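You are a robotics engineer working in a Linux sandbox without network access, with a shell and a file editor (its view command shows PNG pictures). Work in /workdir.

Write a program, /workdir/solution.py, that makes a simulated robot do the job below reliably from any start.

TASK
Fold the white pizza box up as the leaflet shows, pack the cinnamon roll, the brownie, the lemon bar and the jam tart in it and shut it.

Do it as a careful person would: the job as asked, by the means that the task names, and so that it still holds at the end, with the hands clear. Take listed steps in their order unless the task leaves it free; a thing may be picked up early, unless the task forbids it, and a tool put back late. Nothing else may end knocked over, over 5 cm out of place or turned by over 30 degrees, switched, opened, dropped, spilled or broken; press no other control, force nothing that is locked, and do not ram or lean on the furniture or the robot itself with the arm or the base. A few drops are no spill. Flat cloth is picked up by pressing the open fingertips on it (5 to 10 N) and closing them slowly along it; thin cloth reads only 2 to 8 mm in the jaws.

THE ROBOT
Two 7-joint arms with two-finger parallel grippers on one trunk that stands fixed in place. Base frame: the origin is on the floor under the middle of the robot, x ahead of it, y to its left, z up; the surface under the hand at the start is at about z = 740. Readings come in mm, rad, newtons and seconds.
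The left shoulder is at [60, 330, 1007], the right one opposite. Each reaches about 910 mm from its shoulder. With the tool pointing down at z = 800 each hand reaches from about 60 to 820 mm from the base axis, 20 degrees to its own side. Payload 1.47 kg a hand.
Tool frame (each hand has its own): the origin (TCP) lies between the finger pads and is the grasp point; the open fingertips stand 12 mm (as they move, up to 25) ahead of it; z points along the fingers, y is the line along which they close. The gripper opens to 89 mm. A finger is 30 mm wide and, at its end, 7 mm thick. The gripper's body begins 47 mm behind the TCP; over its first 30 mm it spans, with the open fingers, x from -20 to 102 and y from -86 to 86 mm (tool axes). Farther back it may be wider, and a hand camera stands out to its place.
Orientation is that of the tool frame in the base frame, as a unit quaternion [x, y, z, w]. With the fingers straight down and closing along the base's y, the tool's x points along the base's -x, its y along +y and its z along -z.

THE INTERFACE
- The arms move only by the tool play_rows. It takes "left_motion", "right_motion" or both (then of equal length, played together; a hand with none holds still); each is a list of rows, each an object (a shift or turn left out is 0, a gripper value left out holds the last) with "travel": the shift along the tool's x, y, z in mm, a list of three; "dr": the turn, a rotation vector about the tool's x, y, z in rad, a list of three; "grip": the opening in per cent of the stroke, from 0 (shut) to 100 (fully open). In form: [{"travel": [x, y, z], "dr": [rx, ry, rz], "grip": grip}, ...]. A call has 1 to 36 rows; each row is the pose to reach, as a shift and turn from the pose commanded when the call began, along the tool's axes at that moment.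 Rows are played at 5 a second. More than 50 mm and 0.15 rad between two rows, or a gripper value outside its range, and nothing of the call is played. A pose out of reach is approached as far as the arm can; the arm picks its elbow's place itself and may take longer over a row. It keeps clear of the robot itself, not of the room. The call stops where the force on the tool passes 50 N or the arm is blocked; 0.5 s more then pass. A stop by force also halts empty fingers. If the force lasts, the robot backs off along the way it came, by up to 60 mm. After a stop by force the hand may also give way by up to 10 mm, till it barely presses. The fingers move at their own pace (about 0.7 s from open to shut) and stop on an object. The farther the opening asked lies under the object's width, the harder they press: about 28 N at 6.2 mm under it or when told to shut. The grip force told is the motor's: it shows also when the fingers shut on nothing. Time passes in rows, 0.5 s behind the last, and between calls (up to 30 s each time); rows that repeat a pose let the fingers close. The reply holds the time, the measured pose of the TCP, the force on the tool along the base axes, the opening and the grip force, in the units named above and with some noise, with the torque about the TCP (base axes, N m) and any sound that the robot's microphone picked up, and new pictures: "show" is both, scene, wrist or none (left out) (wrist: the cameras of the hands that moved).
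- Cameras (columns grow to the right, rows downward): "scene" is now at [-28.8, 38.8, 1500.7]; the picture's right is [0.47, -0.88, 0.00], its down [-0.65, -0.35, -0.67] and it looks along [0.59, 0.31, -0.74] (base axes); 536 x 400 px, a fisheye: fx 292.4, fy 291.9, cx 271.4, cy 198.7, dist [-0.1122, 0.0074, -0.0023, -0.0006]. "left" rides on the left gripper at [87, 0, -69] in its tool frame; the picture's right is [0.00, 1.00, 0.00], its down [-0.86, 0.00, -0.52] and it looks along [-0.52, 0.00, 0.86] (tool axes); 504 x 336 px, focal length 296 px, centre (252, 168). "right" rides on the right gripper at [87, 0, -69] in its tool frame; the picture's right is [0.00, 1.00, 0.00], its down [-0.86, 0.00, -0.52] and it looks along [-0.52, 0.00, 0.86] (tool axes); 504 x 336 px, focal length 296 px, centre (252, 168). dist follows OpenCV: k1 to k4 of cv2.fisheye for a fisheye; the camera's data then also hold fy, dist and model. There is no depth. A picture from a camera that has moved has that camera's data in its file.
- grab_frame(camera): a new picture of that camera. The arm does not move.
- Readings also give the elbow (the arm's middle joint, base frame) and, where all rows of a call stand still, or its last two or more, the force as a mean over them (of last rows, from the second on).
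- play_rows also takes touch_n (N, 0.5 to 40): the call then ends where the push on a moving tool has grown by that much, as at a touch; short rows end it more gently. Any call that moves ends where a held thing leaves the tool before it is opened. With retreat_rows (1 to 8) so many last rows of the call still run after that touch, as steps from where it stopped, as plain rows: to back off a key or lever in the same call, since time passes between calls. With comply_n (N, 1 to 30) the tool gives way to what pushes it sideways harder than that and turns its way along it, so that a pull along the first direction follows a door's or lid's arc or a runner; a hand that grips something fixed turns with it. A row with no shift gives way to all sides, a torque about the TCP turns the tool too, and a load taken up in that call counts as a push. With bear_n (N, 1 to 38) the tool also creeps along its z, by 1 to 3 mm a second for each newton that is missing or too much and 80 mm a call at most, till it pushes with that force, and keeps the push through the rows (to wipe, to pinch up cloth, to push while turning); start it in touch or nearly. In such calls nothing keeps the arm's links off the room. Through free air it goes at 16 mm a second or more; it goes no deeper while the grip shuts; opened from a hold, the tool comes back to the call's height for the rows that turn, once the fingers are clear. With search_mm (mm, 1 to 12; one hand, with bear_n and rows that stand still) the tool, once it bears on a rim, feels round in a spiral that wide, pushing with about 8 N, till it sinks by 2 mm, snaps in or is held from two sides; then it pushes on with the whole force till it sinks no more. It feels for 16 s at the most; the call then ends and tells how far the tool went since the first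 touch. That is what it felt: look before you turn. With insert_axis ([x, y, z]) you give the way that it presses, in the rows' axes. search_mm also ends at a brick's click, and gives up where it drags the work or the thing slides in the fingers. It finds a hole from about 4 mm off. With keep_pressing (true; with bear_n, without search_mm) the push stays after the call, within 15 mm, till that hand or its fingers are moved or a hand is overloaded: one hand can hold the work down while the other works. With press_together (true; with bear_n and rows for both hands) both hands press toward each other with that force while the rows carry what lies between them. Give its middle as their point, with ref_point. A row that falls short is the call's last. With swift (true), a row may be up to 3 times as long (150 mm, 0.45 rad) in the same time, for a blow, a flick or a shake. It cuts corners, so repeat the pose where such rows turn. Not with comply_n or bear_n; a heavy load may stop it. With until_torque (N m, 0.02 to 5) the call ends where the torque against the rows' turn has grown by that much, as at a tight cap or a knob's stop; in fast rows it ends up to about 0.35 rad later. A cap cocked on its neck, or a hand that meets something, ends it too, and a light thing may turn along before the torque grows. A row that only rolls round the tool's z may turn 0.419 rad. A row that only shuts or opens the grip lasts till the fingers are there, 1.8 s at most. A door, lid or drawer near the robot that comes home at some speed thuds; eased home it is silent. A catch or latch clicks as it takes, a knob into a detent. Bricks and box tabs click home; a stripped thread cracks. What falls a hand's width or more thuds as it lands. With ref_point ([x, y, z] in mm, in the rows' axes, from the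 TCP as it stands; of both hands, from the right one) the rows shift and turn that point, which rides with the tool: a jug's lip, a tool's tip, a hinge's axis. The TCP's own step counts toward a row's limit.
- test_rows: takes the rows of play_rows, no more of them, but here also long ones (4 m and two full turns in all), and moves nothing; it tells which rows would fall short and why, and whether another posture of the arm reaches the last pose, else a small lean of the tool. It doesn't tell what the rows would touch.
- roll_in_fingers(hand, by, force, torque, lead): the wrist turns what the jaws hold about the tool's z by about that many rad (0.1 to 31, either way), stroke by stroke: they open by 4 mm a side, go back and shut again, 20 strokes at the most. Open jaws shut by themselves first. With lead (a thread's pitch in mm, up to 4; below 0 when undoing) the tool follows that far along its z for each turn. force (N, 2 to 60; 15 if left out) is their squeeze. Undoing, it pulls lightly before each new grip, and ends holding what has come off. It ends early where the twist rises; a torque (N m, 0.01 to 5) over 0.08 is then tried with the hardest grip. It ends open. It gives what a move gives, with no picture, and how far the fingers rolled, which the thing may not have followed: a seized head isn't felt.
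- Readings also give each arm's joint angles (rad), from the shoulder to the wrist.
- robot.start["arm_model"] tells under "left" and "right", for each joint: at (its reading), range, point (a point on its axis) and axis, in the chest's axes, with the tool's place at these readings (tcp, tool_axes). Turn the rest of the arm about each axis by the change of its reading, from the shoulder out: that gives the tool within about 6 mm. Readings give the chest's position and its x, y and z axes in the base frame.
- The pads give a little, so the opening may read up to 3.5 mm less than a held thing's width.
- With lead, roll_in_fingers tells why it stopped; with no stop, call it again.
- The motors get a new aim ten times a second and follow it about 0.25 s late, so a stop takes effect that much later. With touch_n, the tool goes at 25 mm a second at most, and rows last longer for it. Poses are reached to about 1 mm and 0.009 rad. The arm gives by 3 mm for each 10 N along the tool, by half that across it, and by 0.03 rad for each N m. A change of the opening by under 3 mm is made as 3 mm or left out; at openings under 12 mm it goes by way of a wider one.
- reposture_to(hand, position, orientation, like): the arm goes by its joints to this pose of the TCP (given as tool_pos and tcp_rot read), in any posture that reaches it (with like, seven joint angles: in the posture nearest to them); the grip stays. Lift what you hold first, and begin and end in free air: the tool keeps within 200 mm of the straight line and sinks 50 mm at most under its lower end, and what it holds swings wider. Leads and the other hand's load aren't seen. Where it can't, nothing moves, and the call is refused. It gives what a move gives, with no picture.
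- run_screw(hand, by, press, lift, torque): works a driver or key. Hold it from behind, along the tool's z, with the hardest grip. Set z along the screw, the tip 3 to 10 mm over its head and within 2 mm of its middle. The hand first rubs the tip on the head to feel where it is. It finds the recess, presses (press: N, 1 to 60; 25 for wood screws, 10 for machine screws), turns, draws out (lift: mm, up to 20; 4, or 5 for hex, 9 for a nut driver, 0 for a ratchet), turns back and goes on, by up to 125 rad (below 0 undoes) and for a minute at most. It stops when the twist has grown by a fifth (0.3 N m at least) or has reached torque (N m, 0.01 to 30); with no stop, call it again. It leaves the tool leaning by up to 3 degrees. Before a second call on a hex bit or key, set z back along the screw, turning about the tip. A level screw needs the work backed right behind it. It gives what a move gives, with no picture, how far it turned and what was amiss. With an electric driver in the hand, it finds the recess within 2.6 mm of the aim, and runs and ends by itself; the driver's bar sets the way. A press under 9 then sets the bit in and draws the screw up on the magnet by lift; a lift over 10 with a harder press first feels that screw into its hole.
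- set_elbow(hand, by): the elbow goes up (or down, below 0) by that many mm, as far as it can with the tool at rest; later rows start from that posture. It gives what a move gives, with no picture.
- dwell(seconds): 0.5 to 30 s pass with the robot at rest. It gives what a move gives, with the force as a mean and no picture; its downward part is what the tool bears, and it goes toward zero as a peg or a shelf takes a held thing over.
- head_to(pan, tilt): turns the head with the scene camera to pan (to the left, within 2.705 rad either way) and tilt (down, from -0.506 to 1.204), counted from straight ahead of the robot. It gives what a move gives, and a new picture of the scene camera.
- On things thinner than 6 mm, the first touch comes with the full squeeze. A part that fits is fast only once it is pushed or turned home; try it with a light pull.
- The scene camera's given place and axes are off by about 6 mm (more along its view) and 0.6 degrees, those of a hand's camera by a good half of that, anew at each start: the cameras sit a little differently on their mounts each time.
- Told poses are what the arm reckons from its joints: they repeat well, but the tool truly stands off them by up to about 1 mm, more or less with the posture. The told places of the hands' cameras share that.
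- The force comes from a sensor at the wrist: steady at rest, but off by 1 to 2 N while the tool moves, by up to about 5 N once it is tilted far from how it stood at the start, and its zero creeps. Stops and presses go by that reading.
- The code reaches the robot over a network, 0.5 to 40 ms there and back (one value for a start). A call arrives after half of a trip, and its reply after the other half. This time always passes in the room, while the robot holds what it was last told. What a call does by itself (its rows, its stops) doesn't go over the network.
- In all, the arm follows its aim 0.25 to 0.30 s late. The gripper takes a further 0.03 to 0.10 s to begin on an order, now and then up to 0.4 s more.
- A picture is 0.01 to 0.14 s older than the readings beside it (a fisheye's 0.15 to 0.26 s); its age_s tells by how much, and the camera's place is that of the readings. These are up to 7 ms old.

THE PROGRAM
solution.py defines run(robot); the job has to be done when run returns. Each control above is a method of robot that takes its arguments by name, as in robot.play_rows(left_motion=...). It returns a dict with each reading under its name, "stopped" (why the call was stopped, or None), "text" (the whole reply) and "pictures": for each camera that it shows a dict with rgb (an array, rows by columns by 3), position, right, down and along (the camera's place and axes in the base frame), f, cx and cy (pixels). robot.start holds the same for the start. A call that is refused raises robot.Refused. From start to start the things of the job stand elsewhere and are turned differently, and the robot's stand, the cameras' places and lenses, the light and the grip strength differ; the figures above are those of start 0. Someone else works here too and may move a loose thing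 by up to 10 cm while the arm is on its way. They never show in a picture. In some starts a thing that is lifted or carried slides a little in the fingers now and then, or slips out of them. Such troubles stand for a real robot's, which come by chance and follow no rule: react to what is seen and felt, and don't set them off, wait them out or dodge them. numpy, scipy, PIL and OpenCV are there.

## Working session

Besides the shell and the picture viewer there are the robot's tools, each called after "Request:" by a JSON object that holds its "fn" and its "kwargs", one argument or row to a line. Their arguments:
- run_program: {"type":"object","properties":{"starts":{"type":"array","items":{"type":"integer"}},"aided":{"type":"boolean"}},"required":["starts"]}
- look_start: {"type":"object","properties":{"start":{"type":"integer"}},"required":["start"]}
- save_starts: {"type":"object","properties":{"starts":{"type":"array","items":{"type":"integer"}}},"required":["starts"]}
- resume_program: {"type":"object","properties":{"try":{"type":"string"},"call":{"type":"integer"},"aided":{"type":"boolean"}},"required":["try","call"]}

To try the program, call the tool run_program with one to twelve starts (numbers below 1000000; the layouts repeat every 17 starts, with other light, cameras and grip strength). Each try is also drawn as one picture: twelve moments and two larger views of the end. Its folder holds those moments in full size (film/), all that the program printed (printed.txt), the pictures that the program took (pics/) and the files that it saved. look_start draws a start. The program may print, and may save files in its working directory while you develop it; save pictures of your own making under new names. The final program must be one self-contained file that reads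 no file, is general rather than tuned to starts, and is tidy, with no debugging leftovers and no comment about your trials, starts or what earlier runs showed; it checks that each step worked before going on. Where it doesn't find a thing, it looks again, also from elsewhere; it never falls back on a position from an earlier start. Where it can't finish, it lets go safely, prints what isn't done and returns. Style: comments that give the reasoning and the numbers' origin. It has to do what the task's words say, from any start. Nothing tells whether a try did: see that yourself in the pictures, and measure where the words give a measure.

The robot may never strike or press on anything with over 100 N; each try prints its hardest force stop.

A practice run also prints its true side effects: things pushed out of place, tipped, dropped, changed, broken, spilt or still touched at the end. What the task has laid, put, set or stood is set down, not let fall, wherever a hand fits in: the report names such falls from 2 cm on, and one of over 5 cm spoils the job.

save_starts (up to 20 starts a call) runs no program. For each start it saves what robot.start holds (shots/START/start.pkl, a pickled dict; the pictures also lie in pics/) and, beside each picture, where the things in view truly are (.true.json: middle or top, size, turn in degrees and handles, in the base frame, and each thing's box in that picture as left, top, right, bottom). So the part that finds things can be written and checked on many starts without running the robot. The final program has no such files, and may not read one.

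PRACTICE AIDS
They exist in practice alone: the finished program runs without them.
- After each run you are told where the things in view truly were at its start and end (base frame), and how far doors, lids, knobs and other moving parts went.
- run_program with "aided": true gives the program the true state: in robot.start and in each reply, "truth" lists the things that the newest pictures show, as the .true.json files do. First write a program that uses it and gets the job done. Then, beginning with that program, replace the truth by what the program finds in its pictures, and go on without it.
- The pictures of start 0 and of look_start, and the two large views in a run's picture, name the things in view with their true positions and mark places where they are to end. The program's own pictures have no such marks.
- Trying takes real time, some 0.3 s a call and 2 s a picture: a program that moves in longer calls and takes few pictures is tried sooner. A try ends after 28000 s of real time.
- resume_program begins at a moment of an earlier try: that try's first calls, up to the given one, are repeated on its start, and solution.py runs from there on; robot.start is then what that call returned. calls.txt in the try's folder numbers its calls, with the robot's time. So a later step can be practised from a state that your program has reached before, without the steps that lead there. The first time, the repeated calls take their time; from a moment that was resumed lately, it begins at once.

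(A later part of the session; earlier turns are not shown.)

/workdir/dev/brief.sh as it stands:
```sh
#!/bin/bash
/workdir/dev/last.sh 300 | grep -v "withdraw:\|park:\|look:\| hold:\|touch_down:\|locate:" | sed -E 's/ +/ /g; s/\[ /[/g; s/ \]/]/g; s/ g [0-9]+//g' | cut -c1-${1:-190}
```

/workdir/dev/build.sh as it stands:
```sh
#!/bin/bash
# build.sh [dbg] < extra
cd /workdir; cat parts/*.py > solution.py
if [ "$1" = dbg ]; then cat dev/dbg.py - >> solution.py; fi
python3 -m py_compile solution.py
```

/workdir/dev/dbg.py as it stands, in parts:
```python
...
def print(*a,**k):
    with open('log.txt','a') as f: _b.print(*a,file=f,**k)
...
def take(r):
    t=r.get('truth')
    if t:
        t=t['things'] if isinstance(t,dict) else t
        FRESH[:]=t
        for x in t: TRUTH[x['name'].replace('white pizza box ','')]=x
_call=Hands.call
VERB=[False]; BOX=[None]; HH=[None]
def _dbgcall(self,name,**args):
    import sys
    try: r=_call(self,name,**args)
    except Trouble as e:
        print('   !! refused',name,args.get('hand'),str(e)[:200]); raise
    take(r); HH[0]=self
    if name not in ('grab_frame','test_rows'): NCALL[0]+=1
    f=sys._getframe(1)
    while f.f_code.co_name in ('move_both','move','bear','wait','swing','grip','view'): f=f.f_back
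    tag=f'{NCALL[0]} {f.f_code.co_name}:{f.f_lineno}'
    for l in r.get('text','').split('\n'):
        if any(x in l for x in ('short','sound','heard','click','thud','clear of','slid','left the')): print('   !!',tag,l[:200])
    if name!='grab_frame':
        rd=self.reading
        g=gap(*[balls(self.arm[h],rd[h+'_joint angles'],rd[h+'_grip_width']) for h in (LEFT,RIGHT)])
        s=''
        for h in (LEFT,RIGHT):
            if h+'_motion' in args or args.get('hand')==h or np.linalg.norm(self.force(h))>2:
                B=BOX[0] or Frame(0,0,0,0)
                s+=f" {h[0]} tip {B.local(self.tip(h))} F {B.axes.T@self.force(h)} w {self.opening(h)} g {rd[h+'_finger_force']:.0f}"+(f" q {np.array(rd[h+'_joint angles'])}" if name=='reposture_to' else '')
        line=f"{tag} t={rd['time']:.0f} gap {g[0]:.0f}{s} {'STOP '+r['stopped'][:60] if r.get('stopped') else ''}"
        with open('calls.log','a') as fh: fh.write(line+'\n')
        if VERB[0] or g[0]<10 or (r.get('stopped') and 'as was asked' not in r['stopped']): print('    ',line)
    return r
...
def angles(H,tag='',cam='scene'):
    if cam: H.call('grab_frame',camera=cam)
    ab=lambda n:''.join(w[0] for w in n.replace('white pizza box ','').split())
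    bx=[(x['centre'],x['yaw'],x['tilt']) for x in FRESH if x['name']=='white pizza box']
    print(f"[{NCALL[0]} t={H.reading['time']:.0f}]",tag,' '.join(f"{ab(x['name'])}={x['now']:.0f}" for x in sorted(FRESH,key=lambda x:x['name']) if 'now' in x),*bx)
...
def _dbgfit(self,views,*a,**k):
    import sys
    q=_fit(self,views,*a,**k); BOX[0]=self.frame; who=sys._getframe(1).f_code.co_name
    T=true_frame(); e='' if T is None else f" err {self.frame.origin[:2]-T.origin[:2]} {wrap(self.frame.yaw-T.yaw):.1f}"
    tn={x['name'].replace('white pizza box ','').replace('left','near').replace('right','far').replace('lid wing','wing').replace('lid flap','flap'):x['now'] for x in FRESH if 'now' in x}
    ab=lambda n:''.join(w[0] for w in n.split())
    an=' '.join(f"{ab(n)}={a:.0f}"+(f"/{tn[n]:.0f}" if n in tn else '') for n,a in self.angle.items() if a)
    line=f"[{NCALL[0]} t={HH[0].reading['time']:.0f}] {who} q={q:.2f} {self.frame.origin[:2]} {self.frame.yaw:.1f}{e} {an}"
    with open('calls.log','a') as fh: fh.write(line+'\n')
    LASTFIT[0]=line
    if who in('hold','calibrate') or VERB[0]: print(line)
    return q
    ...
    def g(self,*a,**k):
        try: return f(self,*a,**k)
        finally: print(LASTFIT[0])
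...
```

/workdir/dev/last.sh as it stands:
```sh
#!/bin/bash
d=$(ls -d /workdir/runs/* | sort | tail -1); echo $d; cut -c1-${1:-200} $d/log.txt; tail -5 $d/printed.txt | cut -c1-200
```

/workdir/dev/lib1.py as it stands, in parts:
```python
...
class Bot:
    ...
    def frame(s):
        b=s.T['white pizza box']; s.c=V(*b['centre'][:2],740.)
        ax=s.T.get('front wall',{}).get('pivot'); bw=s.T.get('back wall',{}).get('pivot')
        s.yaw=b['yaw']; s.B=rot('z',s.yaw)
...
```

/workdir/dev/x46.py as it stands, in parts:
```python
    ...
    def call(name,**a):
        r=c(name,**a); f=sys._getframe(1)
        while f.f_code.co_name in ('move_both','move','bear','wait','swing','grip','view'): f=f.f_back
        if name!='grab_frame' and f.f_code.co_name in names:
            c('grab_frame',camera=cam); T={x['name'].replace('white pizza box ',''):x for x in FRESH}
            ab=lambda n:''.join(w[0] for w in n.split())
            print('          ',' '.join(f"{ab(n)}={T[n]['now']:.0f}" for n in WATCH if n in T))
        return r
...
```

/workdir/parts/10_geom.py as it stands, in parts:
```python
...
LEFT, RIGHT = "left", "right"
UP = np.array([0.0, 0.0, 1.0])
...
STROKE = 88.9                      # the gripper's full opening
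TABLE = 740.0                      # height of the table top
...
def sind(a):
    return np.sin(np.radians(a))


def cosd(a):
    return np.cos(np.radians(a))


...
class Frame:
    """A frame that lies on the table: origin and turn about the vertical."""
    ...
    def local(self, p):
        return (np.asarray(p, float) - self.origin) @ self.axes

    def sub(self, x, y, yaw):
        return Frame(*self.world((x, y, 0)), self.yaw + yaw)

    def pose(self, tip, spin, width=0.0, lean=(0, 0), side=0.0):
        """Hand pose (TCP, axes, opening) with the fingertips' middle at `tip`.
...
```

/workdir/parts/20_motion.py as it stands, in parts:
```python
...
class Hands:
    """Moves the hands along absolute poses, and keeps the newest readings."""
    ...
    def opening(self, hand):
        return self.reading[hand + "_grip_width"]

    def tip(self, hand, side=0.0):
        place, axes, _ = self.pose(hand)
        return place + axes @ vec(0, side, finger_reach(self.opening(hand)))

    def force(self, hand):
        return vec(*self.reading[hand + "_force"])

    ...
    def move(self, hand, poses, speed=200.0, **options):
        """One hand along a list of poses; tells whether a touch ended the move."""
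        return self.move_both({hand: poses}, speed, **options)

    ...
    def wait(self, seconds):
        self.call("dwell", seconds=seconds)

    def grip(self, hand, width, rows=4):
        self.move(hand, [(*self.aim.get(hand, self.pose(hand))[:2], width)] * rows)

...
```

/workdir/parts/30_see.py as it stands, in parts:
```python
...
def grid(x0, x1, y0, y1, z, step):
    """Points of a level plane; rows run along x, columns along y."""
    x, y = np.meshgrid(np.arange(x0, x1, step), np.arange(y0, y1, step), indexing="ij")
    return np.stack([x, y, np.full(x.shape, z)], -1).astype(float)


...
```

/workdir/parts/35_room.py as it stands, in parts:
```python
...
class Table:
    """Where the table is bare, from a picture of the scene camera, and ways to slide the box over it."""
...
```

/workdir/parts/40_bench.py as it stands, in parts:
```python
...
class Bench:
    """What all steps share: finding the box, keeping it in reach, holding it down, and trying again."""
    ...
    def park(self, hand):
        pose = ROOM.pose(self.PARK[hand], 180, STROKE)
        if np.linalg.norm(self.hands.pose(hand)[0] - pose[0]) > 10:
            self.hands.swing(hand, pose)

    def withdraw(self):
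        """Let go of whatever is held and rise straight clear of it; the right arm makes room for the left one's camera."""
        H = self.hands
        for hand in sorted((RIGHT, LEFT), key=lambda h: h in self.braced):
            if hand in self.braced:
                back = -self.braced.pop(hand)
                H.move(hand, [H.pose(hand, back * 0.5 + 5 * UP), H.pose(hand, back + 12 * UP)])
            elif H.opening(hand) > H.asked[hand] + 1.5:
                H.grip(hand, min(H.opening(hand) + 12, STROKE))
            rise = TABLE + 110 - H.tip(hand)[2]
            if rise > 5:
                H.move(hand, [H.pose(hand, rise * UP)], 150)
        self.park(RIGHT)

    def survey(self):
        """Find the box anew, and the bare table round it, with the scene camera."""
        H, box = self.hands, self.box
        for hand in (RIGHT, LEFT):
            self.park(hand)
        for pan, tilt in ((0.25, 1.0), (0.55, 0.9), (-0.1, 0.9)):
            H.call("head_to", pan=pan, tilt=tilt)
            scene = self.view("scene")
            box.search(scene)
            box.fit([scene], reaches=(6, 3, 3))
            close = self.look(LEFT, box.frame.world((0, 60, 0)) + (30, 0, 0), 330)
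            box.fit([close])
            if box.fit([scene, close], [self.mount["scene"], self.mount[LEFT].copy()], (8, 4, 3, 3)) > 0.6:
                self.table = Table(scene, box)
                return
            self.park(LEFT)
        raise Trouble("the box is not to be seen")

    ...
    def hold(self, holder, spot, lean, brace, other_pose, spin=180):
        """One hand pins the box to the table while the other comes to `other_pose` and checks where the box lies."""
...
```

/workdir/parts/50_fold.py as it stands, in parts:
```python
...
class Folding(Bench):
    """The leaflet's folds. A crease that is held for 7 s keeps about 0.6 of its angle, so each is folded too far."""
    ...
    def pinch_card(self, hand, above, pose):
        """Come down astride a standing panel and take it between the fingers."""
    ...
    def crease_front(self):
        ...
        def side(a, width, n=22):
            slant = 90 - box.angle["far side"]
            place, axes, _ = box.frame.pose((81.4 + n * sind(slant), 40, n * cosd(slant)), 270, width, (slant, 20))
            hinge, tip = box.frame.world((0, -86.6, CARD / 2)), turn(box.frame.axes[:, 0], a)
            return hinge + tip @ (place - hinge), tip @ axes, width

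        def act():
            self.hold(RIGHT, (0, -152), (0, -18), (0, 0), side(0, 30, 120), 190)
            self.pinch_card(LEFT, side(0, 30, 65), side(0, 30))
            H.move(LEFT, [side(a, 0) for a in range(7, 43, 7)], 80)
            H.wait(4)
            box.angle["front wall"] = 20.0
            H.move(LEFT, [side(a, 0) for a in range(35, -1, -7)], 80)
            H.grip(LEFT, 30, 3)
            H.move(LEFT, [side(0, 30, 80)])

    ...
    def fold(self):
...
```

```bash
cd /workdir && python3 - <<'EOF'
p='parts/40_bench.py'; s=open(p).read()
a=s.index('    def withdraw'); b=s.index('    def survey')
s=s[:a]+'''    def let_go(self, hand):
        """Let go of whatever the hand holds or presses, and rise straight clear of it."""
        H = self.hands
        if hand in self.braced:
            back = -self.braced.pop(hand)
            H.move(hand, [H.pose(hand, back * 0.5 + 5 * UP), H.pose(hand, back + 12 * UP)])
        elif H.opening(hand) > H.asked[hand] + 1.5:
            H.grip(hand, min(H.opening(hand) + 12, STROKE))
        rise = TABLE + 110 - H.tip(hand)[2]
        if rise > 5:
            H.move(hand, [H.pose(hand, rise * UP)], 150)

    def withdraw(self):
        """Both hands come clear, the holder last; the right arm makes room for the left one's camera."""
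        for hand in sorted((RIGHT, LEFT), key=lambda h: h in self.braced):
            self.let_go(hand)
        self.park(RIGHT)

'''+s[b:]
open(p,'w').write(s)
p='parts/50_fold.py'; s=open(p).read()
old=s[s.index("            self.hold(RIGHT, (0, -152)"):s.index("            H.grip(LEFT, 30, 3)")]
s=s.replace(old,'''            self.hold(RIGHT, (0, -128), (0, -24), (0, 0), side(0, 30, 120), 190)
            self.pinch_card(LEFT, side(0, 30, 65), side(0, 30))
            H.move(LEFT, [side(a, 0) for a in range(7, 50, 7)], 80)
            H.wait(3)
            box.angle["front wall"] = 20.0
            # held down any longer, the wall would be bent flat again
            H.move(LEFT, [side(a, 0) for a in (42, 35, 27)], 80)
            back = -self.braced.pop(RIGHT)
            H.move(RIGHT, [H.pose(RIGHT, back + 8 * UP), H.pose(RIGHT, box.frame.axes @ (0, -85, 70))], 150)
            H.move(LEFT, [side(a, 0) for a in (20, 13, 6, 1)], 80)
''')
s=s.replace("270, width, (slant, 20))","270, width, (slant, 24))")
open(p,'w').write(s)

p='dev/dbg.py'; s=open(p).read()
s+='''
import pickle, zlib, base64
def snap(J,what):
    T=J.table; H=J.hands
    d=dict(frame=(*J.box.frame.origin,J.box.frame.yaw),angle=J.box.angle,mount=J.mount,white=J.white,asked=H.asked,clicks=H.clicks,
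           place=J.place and (*J.place.origin,J.place.yaw),edge=T.edge,free=np.minimum(T.free,255).astype(np.uint8),head=np.minimum(T.headroom,255).astype(np.uint8))
    t=H.reading['time']
    open(f"state_{t:.1f}.txt",'w').write(base64.b64encode(zlib.compress(pickle.dumps(d))).decode())
    print(f'--- {what} t={t:.1f}')
def restore(robot,cls):
    take(robot.start); J=cls(robot); d=pickle.loads(zlib.decompress(base64.b64decode(STATE)))
    J.box.frame=BOX[0]=Frame(*d['frame']); J.box.angle=d['angle']; J.mount=d['mount']; J.white=d['white']; J.hands.asked=d['asked']; J.hands.clicks=d['clicks']
    J.place=Frame(*d['place']); T=J.table=Table.__new__(Table); T.plane=grid(0,1000,-700,1000,TABLE,5.); T.edge=d['edge']; T.free=d['free'].astype(float); T.headroom=d['head'].astype(float)
    return J,J.hands
_insist=Bench.insist
def _dbginsist(self,what,*a,**k):
    snap(self,what); return _insist(self,what,*a,**k)
Bench.insist=_dbginsist
WATCH=['front wall','wall top','inner wall']; WATCHED=set(); WCAM=['scene']
_call2=Hands.call
def _watchcall(self,name,**a):
    import sys
    f=sys._getframe(1)
    while f.f_code.co_name in ('move_both','move','bear','wait','swing','grip','view'): f=f.f_back
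    CALLER[0]=f
    r=_call2(self,name,**a)
    if name!='grab_frame' and f.f_code.co_name in WATCHED:
        take(self.robot.grab_frame(camera=WCAM[0])); T={x['name'].replace('white pizza box ',''):x for x in FRESH}
        ab=lambda n:''.join(w[0] for w in n.split()); B=BOX[0]; rd=self.reading
        hs=[h for h in (LEFT,RIGHT) if h+'_motion' in a]
        i=lambda v:' '.join(f'{x:.0f}' for x in v)
        print(f"  {f.f_code.co_name}:{f.f_lineno} t={rd['time']:.0f} gap {GAP[0]:.0f}",*[f"{h[0]} [{i(B.local(self.tip(h)))}] F[{i(B.axes.T@self.force(h))}] w{self.opening(h):.0f}" for h in hs],'|',' '.join(f"{ab(n)}={T[n]['now']:.0f}" for n in WATCH if n in T))
    return r
Hands.call=_watchcall
'''
s=s.replace("""    f=sys._getframe(1)
    while f.f_code.co_name in ('move_both','move','bear','wait','swing','grip','view'): f=f.f_back
    tag=""","""    f=CALLER[0]
    tag=""")
s=s.replace("VERB=[False];","CALLER=[None]; GAP=[0]; VERB=[False];").replace("        s=''\n","        s=''; GAP[0]=g[0]\n")
s=s.replace("print('   !!',tag,l[:200])","print('   !!',tag,l[:130])")
s=s.replace("if VERB[0] or g[0]<10 or","if VERB[0] or g[0]<5 or")
s=s.replace("if who in('hold','calibrate') or VERB[0]: print(line)","if who in('calibrate',) or VERB[0] or who=='hold' and q<0.65: print(line)")
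open(p,'w').write(s)
EOF
cat > dev/res.sh <<'EOF'
#!/bin/bash
# res.sh RUN TIME < run-function : build with the state saved at that time; prints the call to resume at
cd /workdir; (echo "STATE='$(cat runs/$1/state_$2.txt)'"; cat) | dev/build.sh dbg
awk -v t=$2 '$2<=t+0.05{n=$1} END{print "resume",n}' runs/$1/calls.txt
EOF
chmod +x dev/res.sh
cat > dev/r_front.py <<'EOF'
def run(robot):
    take(robot.start); J=Folding(robot); H=J.hands
    try: J.fold()
    except Trouble as t: print('TROUBLE',t)
    snap(J,'end'); angles(H,'end')
EOF
dev/build.sh dbg < dev/r_front.py
```

```text
(no output)
```

Request:
{"fn": "run_program", "kwargs": {
  "starts": [0,7],
  "aided": true
}}

```text
start 0: the program ran to its end; ended at 424 s after 264 calls; force stops 1, the hardest at 50 N; side effects: none; picture: runs/049_start0/film.png
truly, at the start (base frame, mm): white pizza box middle [463.0, 300.0, 741.0], turned -23.0 degrees; cinnamon roll middle [432.0, -30.0, 758.0], turned -29.0 degrees; white pizza box inside top [464.0, 302.0, 743.0], turned -23.0 degrees; brownie middle [454.0, -140.0, 755.0], turned -24.0 degrees; lemon bar middle [390.0, -105.0, 755.0], turned -33.0 degrees; jam tart middle [495.0, -64.0, 754.0], turned -29.0 degrees; baking tin middle [443.0, -85.0, 744.0], turned -29.0 degrees; white pizza box front wall middle [421.0, 199.0, 741.0], turned to -0.0 degrees (shut 90.0, open 0.0); white pizza box inner wall middle [400.0, 149.0, 741.0], turned to 0.0 degrees (shut 90.0, open 0.0); white pizza box wall top middle [410.0, 174.0, 741.0], turned to -0.0 degrees (shut 90.0, open 0.0); white pizza box left front ear middle [323.0, 237.0, 741.0], turned to -0.0 degrees (shut 90.0, open 0.0); white pizza box right front ear middle [517.0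, 156.0, 741.0], turned to -0.0 degrees (shut 90.0, open 0.0); white pizza box left side middle [366.0, 341.0, 741.0], turned to 0.0 degrees (shut 90.0, open 0.0); leaflet middle [748.0, 79.0, 873.0], turned -87.0 degrees; white pizza box right side middle [560.0, 260.0, 741.0], turned to 0.0 degrees (shut 90.0, open 0.0); white pizza box back wall middle [505.0, 402.0, 741.0], turned to -0.0 degrees (shut 90.0, open 0.0)
truly, at the end (base frame, mm): white pizza box middle [428.0, 270.0, 742.0], turned -3.0 degrees; cinnamon roll middle [432.0, -30.0, 758.0], turned -29.0 degrees; white pizza box inside top [428.0, 272.0, 743.0], turned -3.0 degrees; brownie middle [454.0, -140.0, 755.0], turned -24.0 degrees; lemon bar middle [390.0, -105.0, 755.0], turned -33.0 degrees; jam tart middle [495.0, -64.0, 754.0], turned -29.0 degrees; white pizza box left back ear middle [374.0, 361.0, 767.0], turned to 78.9 degrees (shut 90.0, open 0.0); white pizza box left side middle [345.0, 274.0, 765.0], turned to 86.0 degrees (shut 90.0, open 0.0); white pizza box inner wall middle [423.0, 164.0, 806.0], turned to 30.7 degrees (shut 90.0, open 0.0); white pizza box right back ear middle [489.0, 355.0, 767.0], turned to 80.7 degrees (shut 90.0, open 0.0); white pizza box right side middle [511.0, 267.0, 765.0], turned to 84.3 degrees (shut 90.0, open 0.0); white pizza box left front ear middle [370.0, 187.0, 767.0], turned to 84.1 degrees (shut 90.0, open 0.0); white pizza box back wall middle [432.0, 380.0, 742.0], turned to 0.0 degrees (shut 90.0, open 0.0); white pizza box wall top middle [422.0, 154.0, 782.0], turned to 34.0 degrees (shut 90.0, open 0.0); white pizza box right front ear middle [479.0, 181.0, 768.0], turned to 82.7 degrees (shut 90.0, open 0.0); white pizza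 box front wall middle [423.0, 169.0, 760.0], turned to 51.1 degrees (shut 90.0, open 0.0)
truly, parts that move: white pizza box front wall turns from 90 (shut) to 0 (open) degrees: -0 at the start, -2.7 to 92.9 on the way, 51.1 at the end; white pizza box inner wall turns from 90 (shut) to 0 (open) degrees: 0 at the start, 0 to 57.7 on the way, 30.7 at the end; white pizza box wall top turns from 90 (shut) to 0 (open) degrees: -0 at the start, -0.1 to 62.5 on the way, 34 at the end; white pizza box left front ear turns from 90 (shut) to 0 (open) degrees: -0 at the start, -27.6 to 147 on the way, 84.1 at the end; white pizza box right front ear turns from 90 (shut) to 0 (open) degrees: -0 at the start, -19.1 to 146.7 on the way, 82.7 at the end; white pizza box left side turns from 90 (shut) to 0 (open) degrees: 0 at the start, 0 to 146 on the way, 86 at the end; white pizza box right side turns from 90 (shut) to 0 (open) degrees: 0 at the start, 0 to 143 on the way, 84.3 at the end; white pizza box back wall turns from 90 (shut) to 0 (open) degrees: -0 at the start, -2.1 to 0.4 on the way, 0 at the end

start 7: the program ran to its end; ended at 746 s after 412 calls; force stops 1, the hardest at 52 N; side effects: none; picture: runs/049_start7/film.png
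truly, at the start (base frame, mm): white pizza box middle [512.0, 219.0, 741.0], turned 51.0 degrees; cinnamon roll middle [588.0, -63.0, 758.0], turned -18.0 degrees; white pizza box inside top [511.0, 220.0, 743.0], turned 51.0 degrees; brownie middle [630.0, -167.0, 755.0], turned -13.0 degrees; lemon bar middle [562.0, -145.0, 755.0], turned -22.0 degrees; jam tart middle [657.0, -85.0, 754.0], turned -18.0 degrees; white pizza box back wall middle [426.0, 288.0, 741.0], turned to -0.0 degrees (shut 90.0, open 0.0); white pizza box left back ear middle [361.0, 205.0, 741.0], turned to 0.0 degrees (shut 90.0, open 0.0); white pizza box left side middle [447.0, 137.0, 741.0], turned to 0.0 degrees (shut 90.0, open 0.0); white pizza box right back ear middle [492.0, 369.0, 741.0], turned to 0.0 degrees (shut 90.0, open 0.0); white pizza box right side middle [578.0, 301.0, 741.0], turned to -0.0 degrees (shut 90.0, open 0.0); white pizza box lid middle [344.0, 353.0, 741.0], turned to -0.0 degrees (shut 90.0, open 0.0); baking tin middle [609.0, -115.0, 744.0], turned -18.0 degrees; white pizza box left lid wing middle [282.0, 281.0, 741.0], turned to 0.0 degrees (shut 90.0, open 0.0); white pizza box right lid wing middle [401.0, 429.0, 741.0], turned to 0.0 degrees (shut 90.0, open 0.0); white pizza box front wall middle [599.0, 150.0, 741.0], turned to -0.0 degrees (shut 90.0, open 0.0)
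truly, at the end (base frame, mm): white pizza box middle [479.0, 149.0, 741.0], turned 0.0 degrees; cinnamon roll middle [588.0, -63.0, 758.0], turned -18.0 degrees; white pizza box inside top [479.0, 151.0, 743.0], turned 0.0 degrees; brownie middle [630.0, -167.0, 755.0], turned -13.0 degrees; lemon bar middle [562.0, -145.0, 755.0], turned -22.0 degrees; jam tart middle [657.0, -85.0, 754.0], turned -18.0 degrees; white pizza box left lid wing middle [402.0, 320.0, 844.0], turned to 93.0 degrees (shut 90.0, open 0.0); white pizza box lid middle [478.0, 331.0, 829.0], turned to 3.3 degrees (shut 90.0, open 0.0); white pizza box lid flap middle [478.0, 381.0, 902.0], turned to 70.8 degrees (shut 90.0, open 0.0); white pizza box right lid wing middle [555.0, 320.0, 844.0], turned to 89.9 degrees (shut 90.0, open 0.0); white pizza box left side middle [398.0, 149.0, 765.0], turned to 90.0 degrees (shut 90.0, open 0.0); white pizza box left back ear middle [424.0, 234.0, 765.0], turned to 86.1 degrees (shut 90.0, open 0.0); white pizza box wall top middle [479.0, 66.0, 789.0], turned to 83.0 degrees (shut 90.0, open 0.0); white pizza box right back ear middle [534.0, 235.0, 765.0], turned to 84.7 degrees (shut 90.0, open 0.0); white pizza box back wall middle [479.0, 254.0, 757.0], turned to 40.5 degrees (shut 90.0, open 0.0); white pizza box inner wall middle [479.0, 70.0, 766.0], turned to 96.1 degrees (shut 90.0, open 0.0)
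truly, parts that move: white pizza box back wall turns from 90 (shut) to 0 (open) degrees: -0 at the start, -2 to 40.5 on the way, 40.5 at the end; white pizza box left back ear turns from 90 (shut) to 0 (open) degrees: 0 at the start, -27.9 to 144.7 on the way, 86.1 at the end; white pizza box left side turns from 90 (shut) to 0 (open) degrees: 0 at the start, 0 to 146.6 on the way, 90 at the end; white pizza box right back ear turns from 90 (shut) to 0 (open) degrees: 0 at the start, -16.4 to 148.6 on the way, 84.7 at the end; white pizza box right side turns from 90 (shut) to 0 (open) degrees: -0 at the start, -0 to 142 on the way, 88.8 at the end; white pizza box lid turns from 90 (shut) to 0 (open) degrees: -0 at the start, -0 to 7.2 on the way, 3.3 at the end; white pizza box left lid wing turns from 90 (shut) to 0 (open) degrees: 0 at the start, 0 to 157.3 on the way, 93 at the end; white pizza box right lid wing turns from 90 (shut) to 0 (open) degrees: 0 at the start, 0 to 153.3 on the way, 89.9 at the end
```

```bash
cd /workdir && for d in runs/049*; do echo == $d; sed -n '/Creasing/,$p' $d/log.txt | sed -E 's/ +/ /g' | cut -c1-200; tail -3 $d/printed.txt; done
```

```text
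== runs/049_start0
--- Creasing the front wall t=318.5
[186 t=362] locate q=0.99 [425.6 263.3] -2.5 err [ 0.4 -0.3] 0.0 fw=23/20 ns=81/80 nfe=81/80 nbe=77/79 fs=76/76 ffe=84/81 fbe=76/81
--- Locking the front wall t=361.5
 199 roll_over:904 t=389 gap 25 r tip [ 2.2 -68.7 44.6] F [-0.1 -2.1 0.6] w 29.2 g 8 STOP stopped in row 10 (right hand): the force on the tool passed
Locking the front wall: stopped in row 10 (right hand): the force on the tool passed its limit at 50 N (the readings are from after the stop); the commanded pose is now the measured one
[206 t=399] locate q=0.83 [427.6 270.9] -2.7 err [0. 0.5] -0.3 fw=84/51 ns=87/86 nfe=81/84 nbe=78/79 fs=84/84 ffe=84/83 fbe=75/81
Sliding the box: there is no hold for both hands
[209 t=403] locate q=0.88 [427.9 270.3] -2.6 err [ 0.3 -0.1] -0.2 fw=89/51 ns=86/86 nfe=81/84 nbe=78/79 fs=84/84 ffe=84/83 fbe=76/81
Sliding the box: there is no hold for both hands
[212 t=406] locate q=0.87 [428. 270.4] -2.6 err [0.4 0. ] -0.2 fw=89/51 ns=86/86 nfe=81/84 nbe=78/79 fs=84/84 ffe=84/83 fbe=77/81
Sliding the box: there is no hold for both hands
[215 t=408] locate q=0.87 [428. 270.5] -2.6 err [0.4 0.1] -0.2 fw=89/51 ns=86/86 nfe=81/84 nbe=77/79 fs=84/84 ffe=84/83 fbe=76/81
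Sliding the box: there is no hold for both hands
[218 t=411] locate q=0.88 [428. 270.5] -2.6 err [0.4 0.1] -0.2 fw=89/51 ns=86/86 nfe=81/84 nbe=77/79 fs=84/84 ffe=84/83 fbe=77/81
Sliding the box: there is no hold for both hands
[221 t=414] locate q=0.87 [428. 270.6] -2.6 err [0.4 0.2] -0.2 fw=89/51 ns=86/86 nfe=81/84 nbe=77/79 fs=84/84 ffe=84/83 fbe=77/81
Sliding the box: there is no hold for both hands
[224 t=417] locate q=0.87 [428. 270.5] -2.6 err [0.4 0.1] -0.2 fw=89/51 ns=86/86 nfe=81/84 nbe=78/79 fs=84/84 ffe=85/83 fbe=77/81
Sliding the box: there is no hold for both hands
[227 t=420] locate q=0.87 [428. 270.6] -2.6 err [0.4 0.2] -0.2 fw=89/51 ns=86/86 nfe=81/84 nbe=78/79 fs=84/84 ffe=85/83 fbe=76/81
Sliding the box: there is no hold for both hands
[230 t=423] locate q=0.87 [428. 270.5] -2.6 err [0.4 0.1] -0.2 fw=89/51 ns=86/86 nfe=81/84 nbe=78/79 fs=84/84 ffe=85/83 fbe=76/81
TROUBLE the box does not slide to its place
--- end t=423.3
[230 t=423] end bw=0 fw=51 iw=31 lbe=79 lfe=84 ls=86 rbe=81 rfe=83 rs=84 wt=34 ([428.0, 270.0, 742.0], -3.0, 0)
== runs/049_start7
--- Creasing the front wall t=331.3
[189 t=374] locate q=0.97 [490.3 202.8] -2.6 err [ 0.5 -0.4] 0.2 fw=24/21 ns=82/81 nfe=77/78 nbe=76/79 fs=73/73 ffe=84/81 fbe=79/83
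--- Locking the front wall t=373.6
 202 roll_over:904 t=401 gap 22 l tip [ 0.6 53.9 2.9] F [-2.4 0.3 4.9] w 0.0 g 22 r tip [ 3. -64. 52.4] F [-0.4 -2.3 5.5] w 30.0 g 1 STOP stopped in row 10 (right hand): the force on the tool passed
Locking the front wall: stopped in row 10 (right hand): the force on the tool passed its limit at 52 N (the readings are from after the stop); the commanded pose is now the measured one
[209 t=411] locate q=0.92 [491.5 202.8] -2.6 err [ 0.5 -0. ] 0.2 fw=76/51 ns=86/86 nfe=77/84 nbe=78/79 fs=84/84 ffe=84/82 fbe=80/83
 !! 226 pinch:911 heard: click, click
[237 t=465] locate q=0.96 [492.6 201.5] -2.7 err [0.6 0.3] 0.0 fw=86/89 wt=94/83 iw=90/96 ns=90/90 nfe=80/90 nbe=78/79 fs=89/89 ffe=81/90 fbe=80/83
--- Folding the near wing t=465.0
[252 t=496] locate q=0.93 [474.6 141.8] -0.6 err [0.8 0. ] 0.1 fw=87/89 wt=99/83 iw=90/96 ns=90/90 nfe=80/90 nbe=77/79 fs=89/89 ffe=80/90 fbe=79/83
[277 t=546] locate q=0.88 [476. 144.2] -0.5 err [1.3 0.1] 0.2 fw=87 wt=99/83 iw=90 ns=89/90 nfe=79 nbe=76/79 nw=35/9 fs=89/89 ffe=80 fbe=78/83
 !! 298 let_go:566 right hand out of reach, approached as far as the arm can: row 4 (row 4: the arm is stretched; short by 12.0 mm and 0.0 rad)
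[302 t=596] locate q=0.90 [477.1 145.6] -0.5 err [ 1.4 -0.5] 0.3 fw=86 wt=99/83 iw=90 ns=90/90 nfe=79 nbe=76/79 nw=92/93 fs=89/89 ffe=80 fbe=77/83
--- Folding the far wing t=596.2
[327 t=646] locate q=0.89 [478. 146.9] 0.0 err [ 1.4 -0.5] 0.3 fw=87 wt=99/83 iw=90 ns=89/90 nfe=79 nbe=76/79 nw=92/93 fs=89/89 ffe=80 fbe=77/83 fw=90/91
--- Folding the flap t=645.8
[352 t=696] locate q=0.86 [479.1 149.5] 0.1 err [ 1.4 -0.3] 0.2 fw=87 wt=99/83 iw=90 f=71/71 ns=89/90 nfe=79 nbe=76/79 nw=92/93 fs=89/89 ffe=80 fbe=76/83 fw=90/91
--- Raising the lid t=696.3
 363 act:939 t=719 gap -1 l tip [ 76.7 55.5 126.1] F [0.3 1.2 3.2] w 2.7 g 24 
 364 act:940 t=727 gap -0 l tip [ 76.8 55.1 126.1] F [1.7 0.8 2.3] w 2.7 g 24 r tip [-81.9 -42.3 20.5] F [-1.3 -2.6 0.3] w 3.1 g 24 
[373 t=745] locate q=0.95 [479.3 148.8] 0.2 err [ 0.1 -0.4] 0.1 fw=87 wt=104/83 iw=90/96 bw=37/40 l=6/3 f=71/71 ns=91/90 nfe=80 nbe=77/86 nw=91/93 fs=89 ffe=81 fbe=75/85 fw=89/90
--- end t=745.0
[373 t=745] end bw=40 iw=96 lbe=86 llw=93 ls=90 l=3 lf=71 rbe=85 rlw=90 wt=83 ([479.0, 149.0, 741.0], 0.0, 0)
```

```bash
cd /workdir && dev/res.sh 049_start0 361.5 <<'EOF'
def run(robot):
    J,H=restore(robot,Folding); box=J.box
    J.hold(LEFT, (0, 55), (0, 15), (0, -1), box.frame.pose((0, -200, 120), 180, 0, (0, -6)))
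    crease = box.frame.sub(0, -86.6, -90); WATCHED.add('run')
    inner = lambda s, z, width=0, lean=0: crease.pose((-s, 0, z), -90, width, (lean, 0), -width / 2)
    H.move(RIGHT, [inner(-120, 60, 0, 14), inner(-118, 8, 0, 20)])
    for a, r, lean in ((5, 100, 20), (15, 88, 20), (30, 80, 20), (48, 76, 16), (65, 76, 12), (81, 80, 8), (96, 86, 8)):
        H.move(RIGHT, [inner(-r * cosd(a), r * sind(a), 0, lean)],70)
    for p in [inner(24, 83, 0, 8), inner(34, 74, 0, 8), inner(31, 66, 0, 5), inner(33, 55)]: H.move(RIGHT,[p],40)
    for p in [inner(32, 54, 4), inner(32,53,14), inner(32,53,24)]: H.move(RIGHT,[p],15)
EOF
grep -h "roll_over" runs/049_start7/calls.log | sed -E 's/l tip (\[[^]]*\]) F (\[[^]]*\]) w [0-9.]+ g [0-9]+//; s/ +/ /g' | cut -c1-130
```

```text
resume 208
198 roll_over:897 t=390 gap 195 r tip [ 0. -203.9 7.3] F [ 0. -0.1 0. ] w 0.0 g 21 
199 roll_over:899 t=394 gap 67 r tip [ 0.3 -78.6 86. ] F [ 0. -2.9 -0.7] w 0.0 g 21 
200 roll_over:901 t=396 gap 25 r tip [ 0.9 -51.6 61.8] F [ 0.3 -0.6 5.9] w 0.0 g 22 
201 roll_over:903 t=398 gap 29 r tip [ 1.1 -71.5 59.1] F [0.6 0.1 5.3] w 40.3 g 1 
202 roll_over:904 t=401 gap 22 r tip [ 3. -64. 52.4] F [-0.4 -2.3 5.5] w 30.0 g 1 STOP stopped in row 10 (right hand): the force o
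218 roll_over:897 t=427 gap 205 r tip [ 0.5 -204.7 8. ] F [ 0. -0.5 0. ] w 0.0 g 22 
219 roll_over:899 t=430 gap 76 r tip [ -0.6 -77.9 85.5] F [ 0.3 -0.6 -0.1] w 0.0 g 22 
220 roll_over:901 t=432 gap 34 r tip [ 0.4 -52. 58.2] F [-0.5 0.6 4.5] w 0.0 g 21 
221 roll_over:903 t=434 gap 37 r tip [ 0.5 -72. 54.5] F [-0. 0.5 3.2] w 40.3 g 1 
222 roll_over:904 t=437 gap 29 r tip [ 0.8 -71.5 12.1] F [0.4 3.1 5.4] w 30.0 g 2 
224 roll_over:906 t=442 gap 44 r tip [ 0.2 -83.1 9.5] F [ 0. -0.2 -0.1] w 26.5 g 0 
```

Request:
{"fn": "resume_program", "kwargs": {
  "try": "runs/049_start0",
  "call": 208,
  "aided": true
}}

```text
start 0: the program ran to its end; ended at 389 s after 39 calls; force stops 0; side effects: bakebox is still touched; bakebox inner is still touched; picture: runs/050_start0/film.png
truly, at the start (base frame, mm): white pizza box middle [463.0, 300.0, 741.0], turned -23.0 degrees; cinnamon roll middle [432.0, -30.0, 758.0], turned -29.0 degrees; white pizza box inside top [464.0, 302.0, 743.0], turned -23.0 degrees; brownie middle [454.0, -140.0, 755.0], turned -24.0 degrees; lemon bar middle [390.0, -105.0, 755.0], turned -33.0 degrees; jam tart middle [495.0, -64.0, 754.0], turned -29.0 degrees; baking tin middle [443.0, -85.0, 744.0], turned -29.0 degrees; white pizza box front wall middle [421.0, 199.0, 741.0], turned to -0.0 degrees (shut 90.0, open 0.0); white pizza box inner wall middle [400.0, 149.0, 741.0], turned to 0.0 degrees (shut 90.0, open 0.0); white pizza box wall top middle [410.0, 174.0, 741.0], turned to -0.0 degrees (shut 90.0, open 0.0); white pizza box left front ear middle [323.0, 237.0, 741.0], turned to -0.0 degrees (shut 90.0, open 0.0); white pizza box right front ear middle [517.0, 156.0, 741.0], turned to -0.0 degrees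 (shut 90.0, open 0.0); white pizza box left side middle [366.0, 341.0, 741.0], turned to 0.0 degrees (shut 90.0, open 0.0); leaflet middle [748.0, 79.0, 873.0], turned -87.0 degrees; white pizza box right side middle [560.0, 260.0, 741.0], turned to 0.0 degrees (shut 90.0, open 0.0); white pizza box back wall middle [505.0, 402.0, 741.0], turned to -0.0 degrees (shut 90.0, open 0.0)
truly, at the end (base frame, mm): white pizza box middle [426.0, 263.0, 741.0], turned -3.0 degrees; cinnamon roll middle [432.0, -30.0, 758.0], turned -29.0 degrees; white pizza box inside top [426.0, 265.0, 743.0], turned -3.0 degrees; brownie middle [454.0, -140.0, 755.0], turned -24.0 degrees; lemon bar middle [390.0, -105.0, 755.0], turned -33.0 degrees; jam tart middle [495.0, -64.0, 754.0], turned -29.0 degrees; white pizza box inner wall middle [423.0, 208.0, 795.0], turned to 13.5 degrees (shut 90.0, open 0.0); white pizza box wall top middle [422.0, 182.0, 790.0], turned to 64.0 degrees (shut 90.0, open 0.0); white pizza box back wall middle [431.0, 373.0, 741.0], turned to 0.0 degrees (shut 90.0, open 0.0); white pizza box front wall middle [422.0, 178.0, 765.0], turned to 92.6 degrees (shut 90.0, open 0.0); white pizza box left back ear middle [372.0, 354.0, 768.0], turned to 79.0 degrees (shut 90.0, open 0.0); white pizza box right back ear middle [489.0, 348.0, 768.0], turned to 79.8 degrees (shut 90.0, open 0.0); white pizza box left front ear middle [365.0, 194.0, 768.0], turned to 112.1 degrees (shut 90.0, open 0.0); white pizza box right front ear middle [480.0, 188.0, 768.0], turned to 112.3 degrees (shut 90.0, open 0.0); white pizza box left side middle [341.0, 267.0, 765.0], turned to 82.2 degrees (shut 90.0, open 0.0); white pizza box right side middle [511.0, 259.0,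 765.0], turned to 82.2 degrees (shut 90.0, open 0.0)
truly, parts that move: white pizza box front wall turns from 90 (shut) to 0 (open) degrees: -0 at the start, -1.9 to 95.3 on the way, 92.6 at the end; white pizza box inner wall turns from 90 (shut) to 0 (open) degrees: 0 at the start, 0 to 14.4 on the way, 13.5 at the end; white pizza box wall top turns from 90 (shut) to 0 (open) degrees: -0 at the start, -0.1 to 64 on the way, 64 at the end; white pizza box left front ear turns from 90 (shut) to 0 (open) degrees: -0 at the start, -27.9 to 148.2 on the way, 112.1 at the end; white pizza box right front ear turns from 90 (shut) to 0 (open) degrees: -0 at the start, -18.6 to 145.5 on the way, 112.3 at the end; white pizza box left side turns from 90 (shut) to 0 (open) degrees: 0 at the start, 0 to 146.4 on the way, 82.2 at the end; white pizza box right side turns from 90 (shut) to 0 (open) degrees: 0 at the start, 0 to 142.8 on the way, 82.2 at the end; white pizza box back wall turns from 90 (shut) to 0 (open) degrees: -0 at the start, -1.9 to 0.5 on the way, 0 at the end
```

```bash
cd /workdir && dev/brief.sh
```

```text
/workdir/runs/050_start0
 run:1111 t=374 gap 197 r [1 -205 8] F[-1 -1 -0] w0 | fw=18 wt=1 iw=1
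 run:1113 t=375 gap 176 r [-0 -186 9] F[-1 0 -0] w0 | fw=19 wt=1 iw=1
 run:1113 t=376 gap 164 r [0 -172 23] F[-1 -2 0] w0 | fw=30 wt=4 iw=3
 run:1113 t=377 gap 151 r [-0 -156 40] F[-1 -2 0] w0 | fw=42 wt=7 iw=6
 run:1113 t=378 gap 128 r [0 -138 56] F[-1 -1 0] w0 | fw=56 wt=7 iw=6
 run:1113 t=379 gap 107 r [-0 -119 68] F[-1 -2 -1] w0 | fw=72 wt=7 iw=6
 run:1113 t=380 gap 79 r [-0 -99 79] F[-1 -1 0] w0 | fw=86 wt=6 iw=5
 run:1113 t=381 gap 57 r [0 -78 86] F[-0 -3 1] w0 | fw=93 wt=12 iw=10
 run:1114 t=382 gap 46 r [1 -64 83] F[-0 -3 1] w0 | fw=95 wt=21 iw=13
 run:1114 t=383 gap 39 r [1 -53 75] F[-0 -3 2] w0 | fw=95 wt=38 iw=13
 run:1114 t=384 gap 35 r [0 -53 70] F[-0 -0 4] w0 | fw=94 wt=45 iw=13
 run:1114 t=385 gap 20 r [0 -51 61] F[0 0 7] w0 | fw=93 wt=59 iw=14
 run:1115 t=387 gap 22 r [0 -53 59] F[-1 1 6] w4 | fw=93 wt=62 iw=14
 run:1115 t=388 gap 25 r [-0 -59 59] F[-0 0 6] w14 | fw=93 wt=63 iw=14
 run:1115 t=389 gap 26 r [0 -64 58] F[-0 0 6] w24 | fw=93 wt=64 iw=14
```

```bash
cd /workdir && grep -n "H.wait(7)" solution.py; grep -h -E " act:(79[0-9]|80[0-9]) " runs/049_start7/calls.log | sed -E 's/ +/ /g; s/\[ /[/g; s/ g [0-9]+//g' | cut -c1-170 | head -40; grep -E "locate" runs/049_start7/log.txt | head -6
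```

```text
799:            H.wait(7)
940:            H.wait(7)
83 act:793 t=166 gap 105 l tip [39.9 15.3 7.4] F [4.4 -1.2 25.4] w 0.0 r tip [-118.3 -10.1 8.7] F [-0.1 0.3 -0.5] w 35.7 
84 act:794 t=167 gap 98 l tip [39.9 15.3 7.4] F [4.5 -1.2 25.1] w 0.0 r tip [-108.4 -10.4 15.8] F [-5.4 -1.1 -0.8] w 36.3 
85 act:797 t=171 gap 53 l tip [39.9 15.3 7.4] F [5. -1. 24.7] w 0.0 r tip [-42.2 -8.6 30.7] F [-10.8 -5.1 12. ] w 24.8 
86 act:799 t=178 gap 51 l tip [40. 15.5 7.4] F [5. -0.9 24.7] w 0.0 r tip [-40.8 -8.2 28.8] F [-7.3 -3. 8.8] w 24.4 
87 act:801 t=181 gap 60 l tip [39.9 15.5 7.4] F [4.1 -0.7 25.5] w 0.0 r tip [-92.6 -30.3 99.3] F [0. 0. -0.3] w 35.9 
108 act:793 t=219 gap 56 l tip [118.3 10.3 9.6] F [-0.2 0.4 -0.1] w 35.7 r tip [-22.1 -15.6 5.2] F [-7. -2.6 24.2] w 0.0 
109 act:794 t=221 gap 49 l tip [107.1 10. 17.9] F [2.8 -0.1 -1. ] w 36.3 r tip [-22.1 -15.6 5.2] F [-7.2 -3. 24.6] w 0.0 
110 act:797 t=225 gap 39 l tip [44.8 9.8 28.9] F [4.4 -0.3 9.8] w 23.9 r tip [-22. -15.5 5.2] F [-7. -2.7 24.4] w 0.0 
111 act:799 t=232 gap 38 l tip [44. 10. 28.] F [4.1 -0.3 9.2] w 23.9 r tip [-21.9 -15.3 5.4] F [-6.7 -2.8 24.3] w 0.0 
112 act:801 t=235 gap 66 l tip [93.3 28.7 99.9] F [-0. -0.1 0. ] w 35.7 r tip [-21.8 -15.3 5.4] F [-6.7 -3. 24.5] w 0.0 
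266 act:793 t=522 gap 84 l tip [-97. 224.9 12.4] F [1.1 -1.9 0.3] w 35.7 r tip [20.7 179.8 5.9] F [5. -2.2 25. ] w 0.0 
267 act:794 t=523 gap 74 l tip [-84.3 224.6 18.3] F [0.8 -0.9 -0.6] w 35.7 r tip [20.7 179.8 5.9] F [4.9 -2.3 25.2] w 0.0 
268 act:797 t=526 gap 43 l tip [-38.5 225.9 18.6] F [1.2 -1.2 -0.6] w 23.5 r tip [20.6 179.8 5.9] F [4.8 -2.1 25. ] w 0.0 
269 act:799 t=533 gap 42 r tip [20.6 179.8 5.9] F [4.9 -2.2 25. ] w 0.0 
270 act:801 t=535 gap 93 l tip [-88.7 244.7 91.2] F [0.7 -0.7 -0.9] w 35.7 r tip [20.6 179.8 5.9] F [5. -2.2 25.1] w 0.0 
291 act:793 t=572 gap 90 l tip [-105.2 225.9 8.9] F [1.1 -1.2 -0.9] w 35.9 r tip [21.1 180.1 5.9] F [0.7 -4.3 25.7] w 0.0 
292 act:794 t=573 gap 79 l tip [-93.4 225.1 15.1] F [-2. -0.8 -1.9] w 36.3 r tip [21.1 180.1 5.9] F [1.2 -3.9 25.4] w 0.0 
293 act:797 t=575 gap 42 l tip [-37.5 225.5 20.4] F [-1.3 -2. 3.3] w 24.4 r tip [21.2 180.1 5.9] F [0.9 -4. 25.5] w 0.0 
294 act:799 t=583 gap 43 l tip [-37.5 225.5 20.2] F [-0.6 -2.1 2.7] w 24.4 r tip [21.2 180.2 5.9] F [1.4 -3.3 25.2] w 0.0 
295 act:801 t=586 gap 95 l tip [-87.6 245. 91.1] F [0.7 -0.8 -0.7] w 35.7 r tip [21.2 180.2 5.9] F [1.2 -3.5 25.4] w 0.0 
316 act:793 t=622 gap 59 l tip [106.2 225.6 10.2] F [0.4 -0.2 -0.5] w 35.9 r tip [-13.3 181.4 5.2] F [-6.7 -6.1 25.3] w 0.0 
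317 act:794 t=623 gap 52 l tip [93.9 224.8 14.8] F [4.9 -0.3 -1.5] w 36.8 r tip [-13.3 181.4 5.2] F [-6.3 -5.6 24.9] w 0.0 
318 act:797 t=626 gap 40 l tip [40.4 225.2 21.9] F [1.6 -1. 4.1] w 23.1 r tip [-13.3 181.4 5.2] F [-6.1 -5.2 24.7] w 0.0 
319 act:799 t=634 gap 38 l tip [40.1 225.2 21.5] F [1.5 -1.1 3.2] w 23.1 r tip [-13.2 181.5 5.2] F [-6. -5. 24.6] w 0.0 
320 act:801 t=636 gap 82 l tip [87.9 244.7 90.7] F [0.7 -0.6 -0.6] w 36.3 r tip [-13.2 181.5 5.2] F [-5.6 -4.9 24.4] w 0.0 
341 act:793 t=673 gap 90 l tip [-0.3 325.2 9.4] F [0.7 -0.9 -0.6] w 35.9 r tip [-0.7 179.9 3.4] F [-2.3 -8.1 23.9] w 0.0 
342 act:794 t=675 gap 79 l tip [-0.2 315. 14.8] F [0.5 2.9 -0.9] w 36.8 r tip [-0.7 179.9 3.4] F [-1.8 -7.5 23.5] w 0.0 
343 act:797 t=678 gap 38 l tip [0.6 270.6 30.7] F [1.9 1.4 2. ] w 23.5 r tip [-0.7 180. 3.4] F [-2.3 -8.3 24.2] w 0.0 
344 act:799 t=685 gap 38 l tip [-0.2 270.2 29.8] F [2.3 0.9 1.6] w 23.5 r tip [-0.7 180. 3.4] F [-2.2 -8.1 24.1] w 0.0 
345 act:801 t=687 gap 80 l tip [0.1 309.2 90.5] F [0.9 -0.8 -0.7] w 35.7 r tip [-0.7 180.1 3.4] F [-2.1 -8. 23.8] w 0.0 
[94 t=193] locate q=0.92 [493.5 196.7] 0.4 err [ 0.7 -1.1] 0.4 ns=87/86
[119 t=245] locate q=0.83 [493.3 198.8] 0.6 err [ 0.7 -0.8] 0.3 ns=86/86 fs=84/84
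[142 t=288] locate q=0.89 [494.4 199.9] 0.6 err [ 1.  -0.7] 0.3 ns=81/80 nbe=74/79 fs=77/77 fbe=78/83
[165 t=331] locate q=0.98 [496.4 199.3] 0.5 err [ 0.8 -1.1] 0.2 ns=82/81 nfe=82/79 nbe=75/79 fs=75/75 ffe=85/82 fbe=77/83
[189 t=374] locate q=0.97 [490.3 202.8] -2.6 err [ 0.5 -0.4] 0.2 fw=24/21 ns=82/81 nfe=77/78 nbe=76/79 fs=73/73 ffe=84/81 fbe=79/83
[209 t=411] locate q=0.92 [491.5 202.8] -2.6 err [ 0.5 -0. ] 0.2 fw=76/51 ns=86/86 nfe=77/84 nbe=78/79 fs=84/84 ffe=84/82 fbe=80/83
```

```bash
cd /workdir && dev/res.sh 049_start0 361.5 <<'EOF'
def run(robot):
    J,H=restore(robot,Folding); box=J.box
    WATCH.extend(['left front ear','right front ear','left side','right side'])
    J.hold(LEFT, (0, 55), (0, 15), (0, -1), box.frame.pose((0, -200, 120), 180, 0, (0, -6)))
    crease = box.frame.sub(0, -86.6, -90)
    inner = lambda s, z, width=0, lean=0: crease.pose((-s, 0, z), -90, width, (lean, 0), -width / 2)
    H.move(RIGHT, [inner(-120, 60, 0, 14), inner(-118, 8, 0, 20)])
    H.move(RIGHT, [inner(-r * cosd(a), r * sind(a), 0, lean) for a, r, lean in ((5, 100, 20), (15, 88, 20), (30, 80, 20), (48, 76, 16), (65, 76, 12), (81, 80, 8))],70)
    WATCHED.add('run')
    for p in [inner(9,85,0,8),inner(24, 83, 0, 8), inner(34, 74, 0, 8), inner(31, 66, 0, 5), inner(33, 55)]: H.move(RIGHT,[p],40)
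    H.move(RIGHT, [inner(32, 54, 4), inner(32, 53, 40)], 15)
    for p in [inner(34,48,41),inner(36, 42, 42), inner(37,35,43), inner(38, 28, 44), inner(37,23,42), inner(36, 18, 41)]:
        H.move(RIGHT,[p],30)
        if H.force(RIGHT)[2]>25: break
    H.call('grab_frame',camera=LEFT); H.call('grab_frame',camera=RIGHT)
EOF
```

```text
resume 208
```

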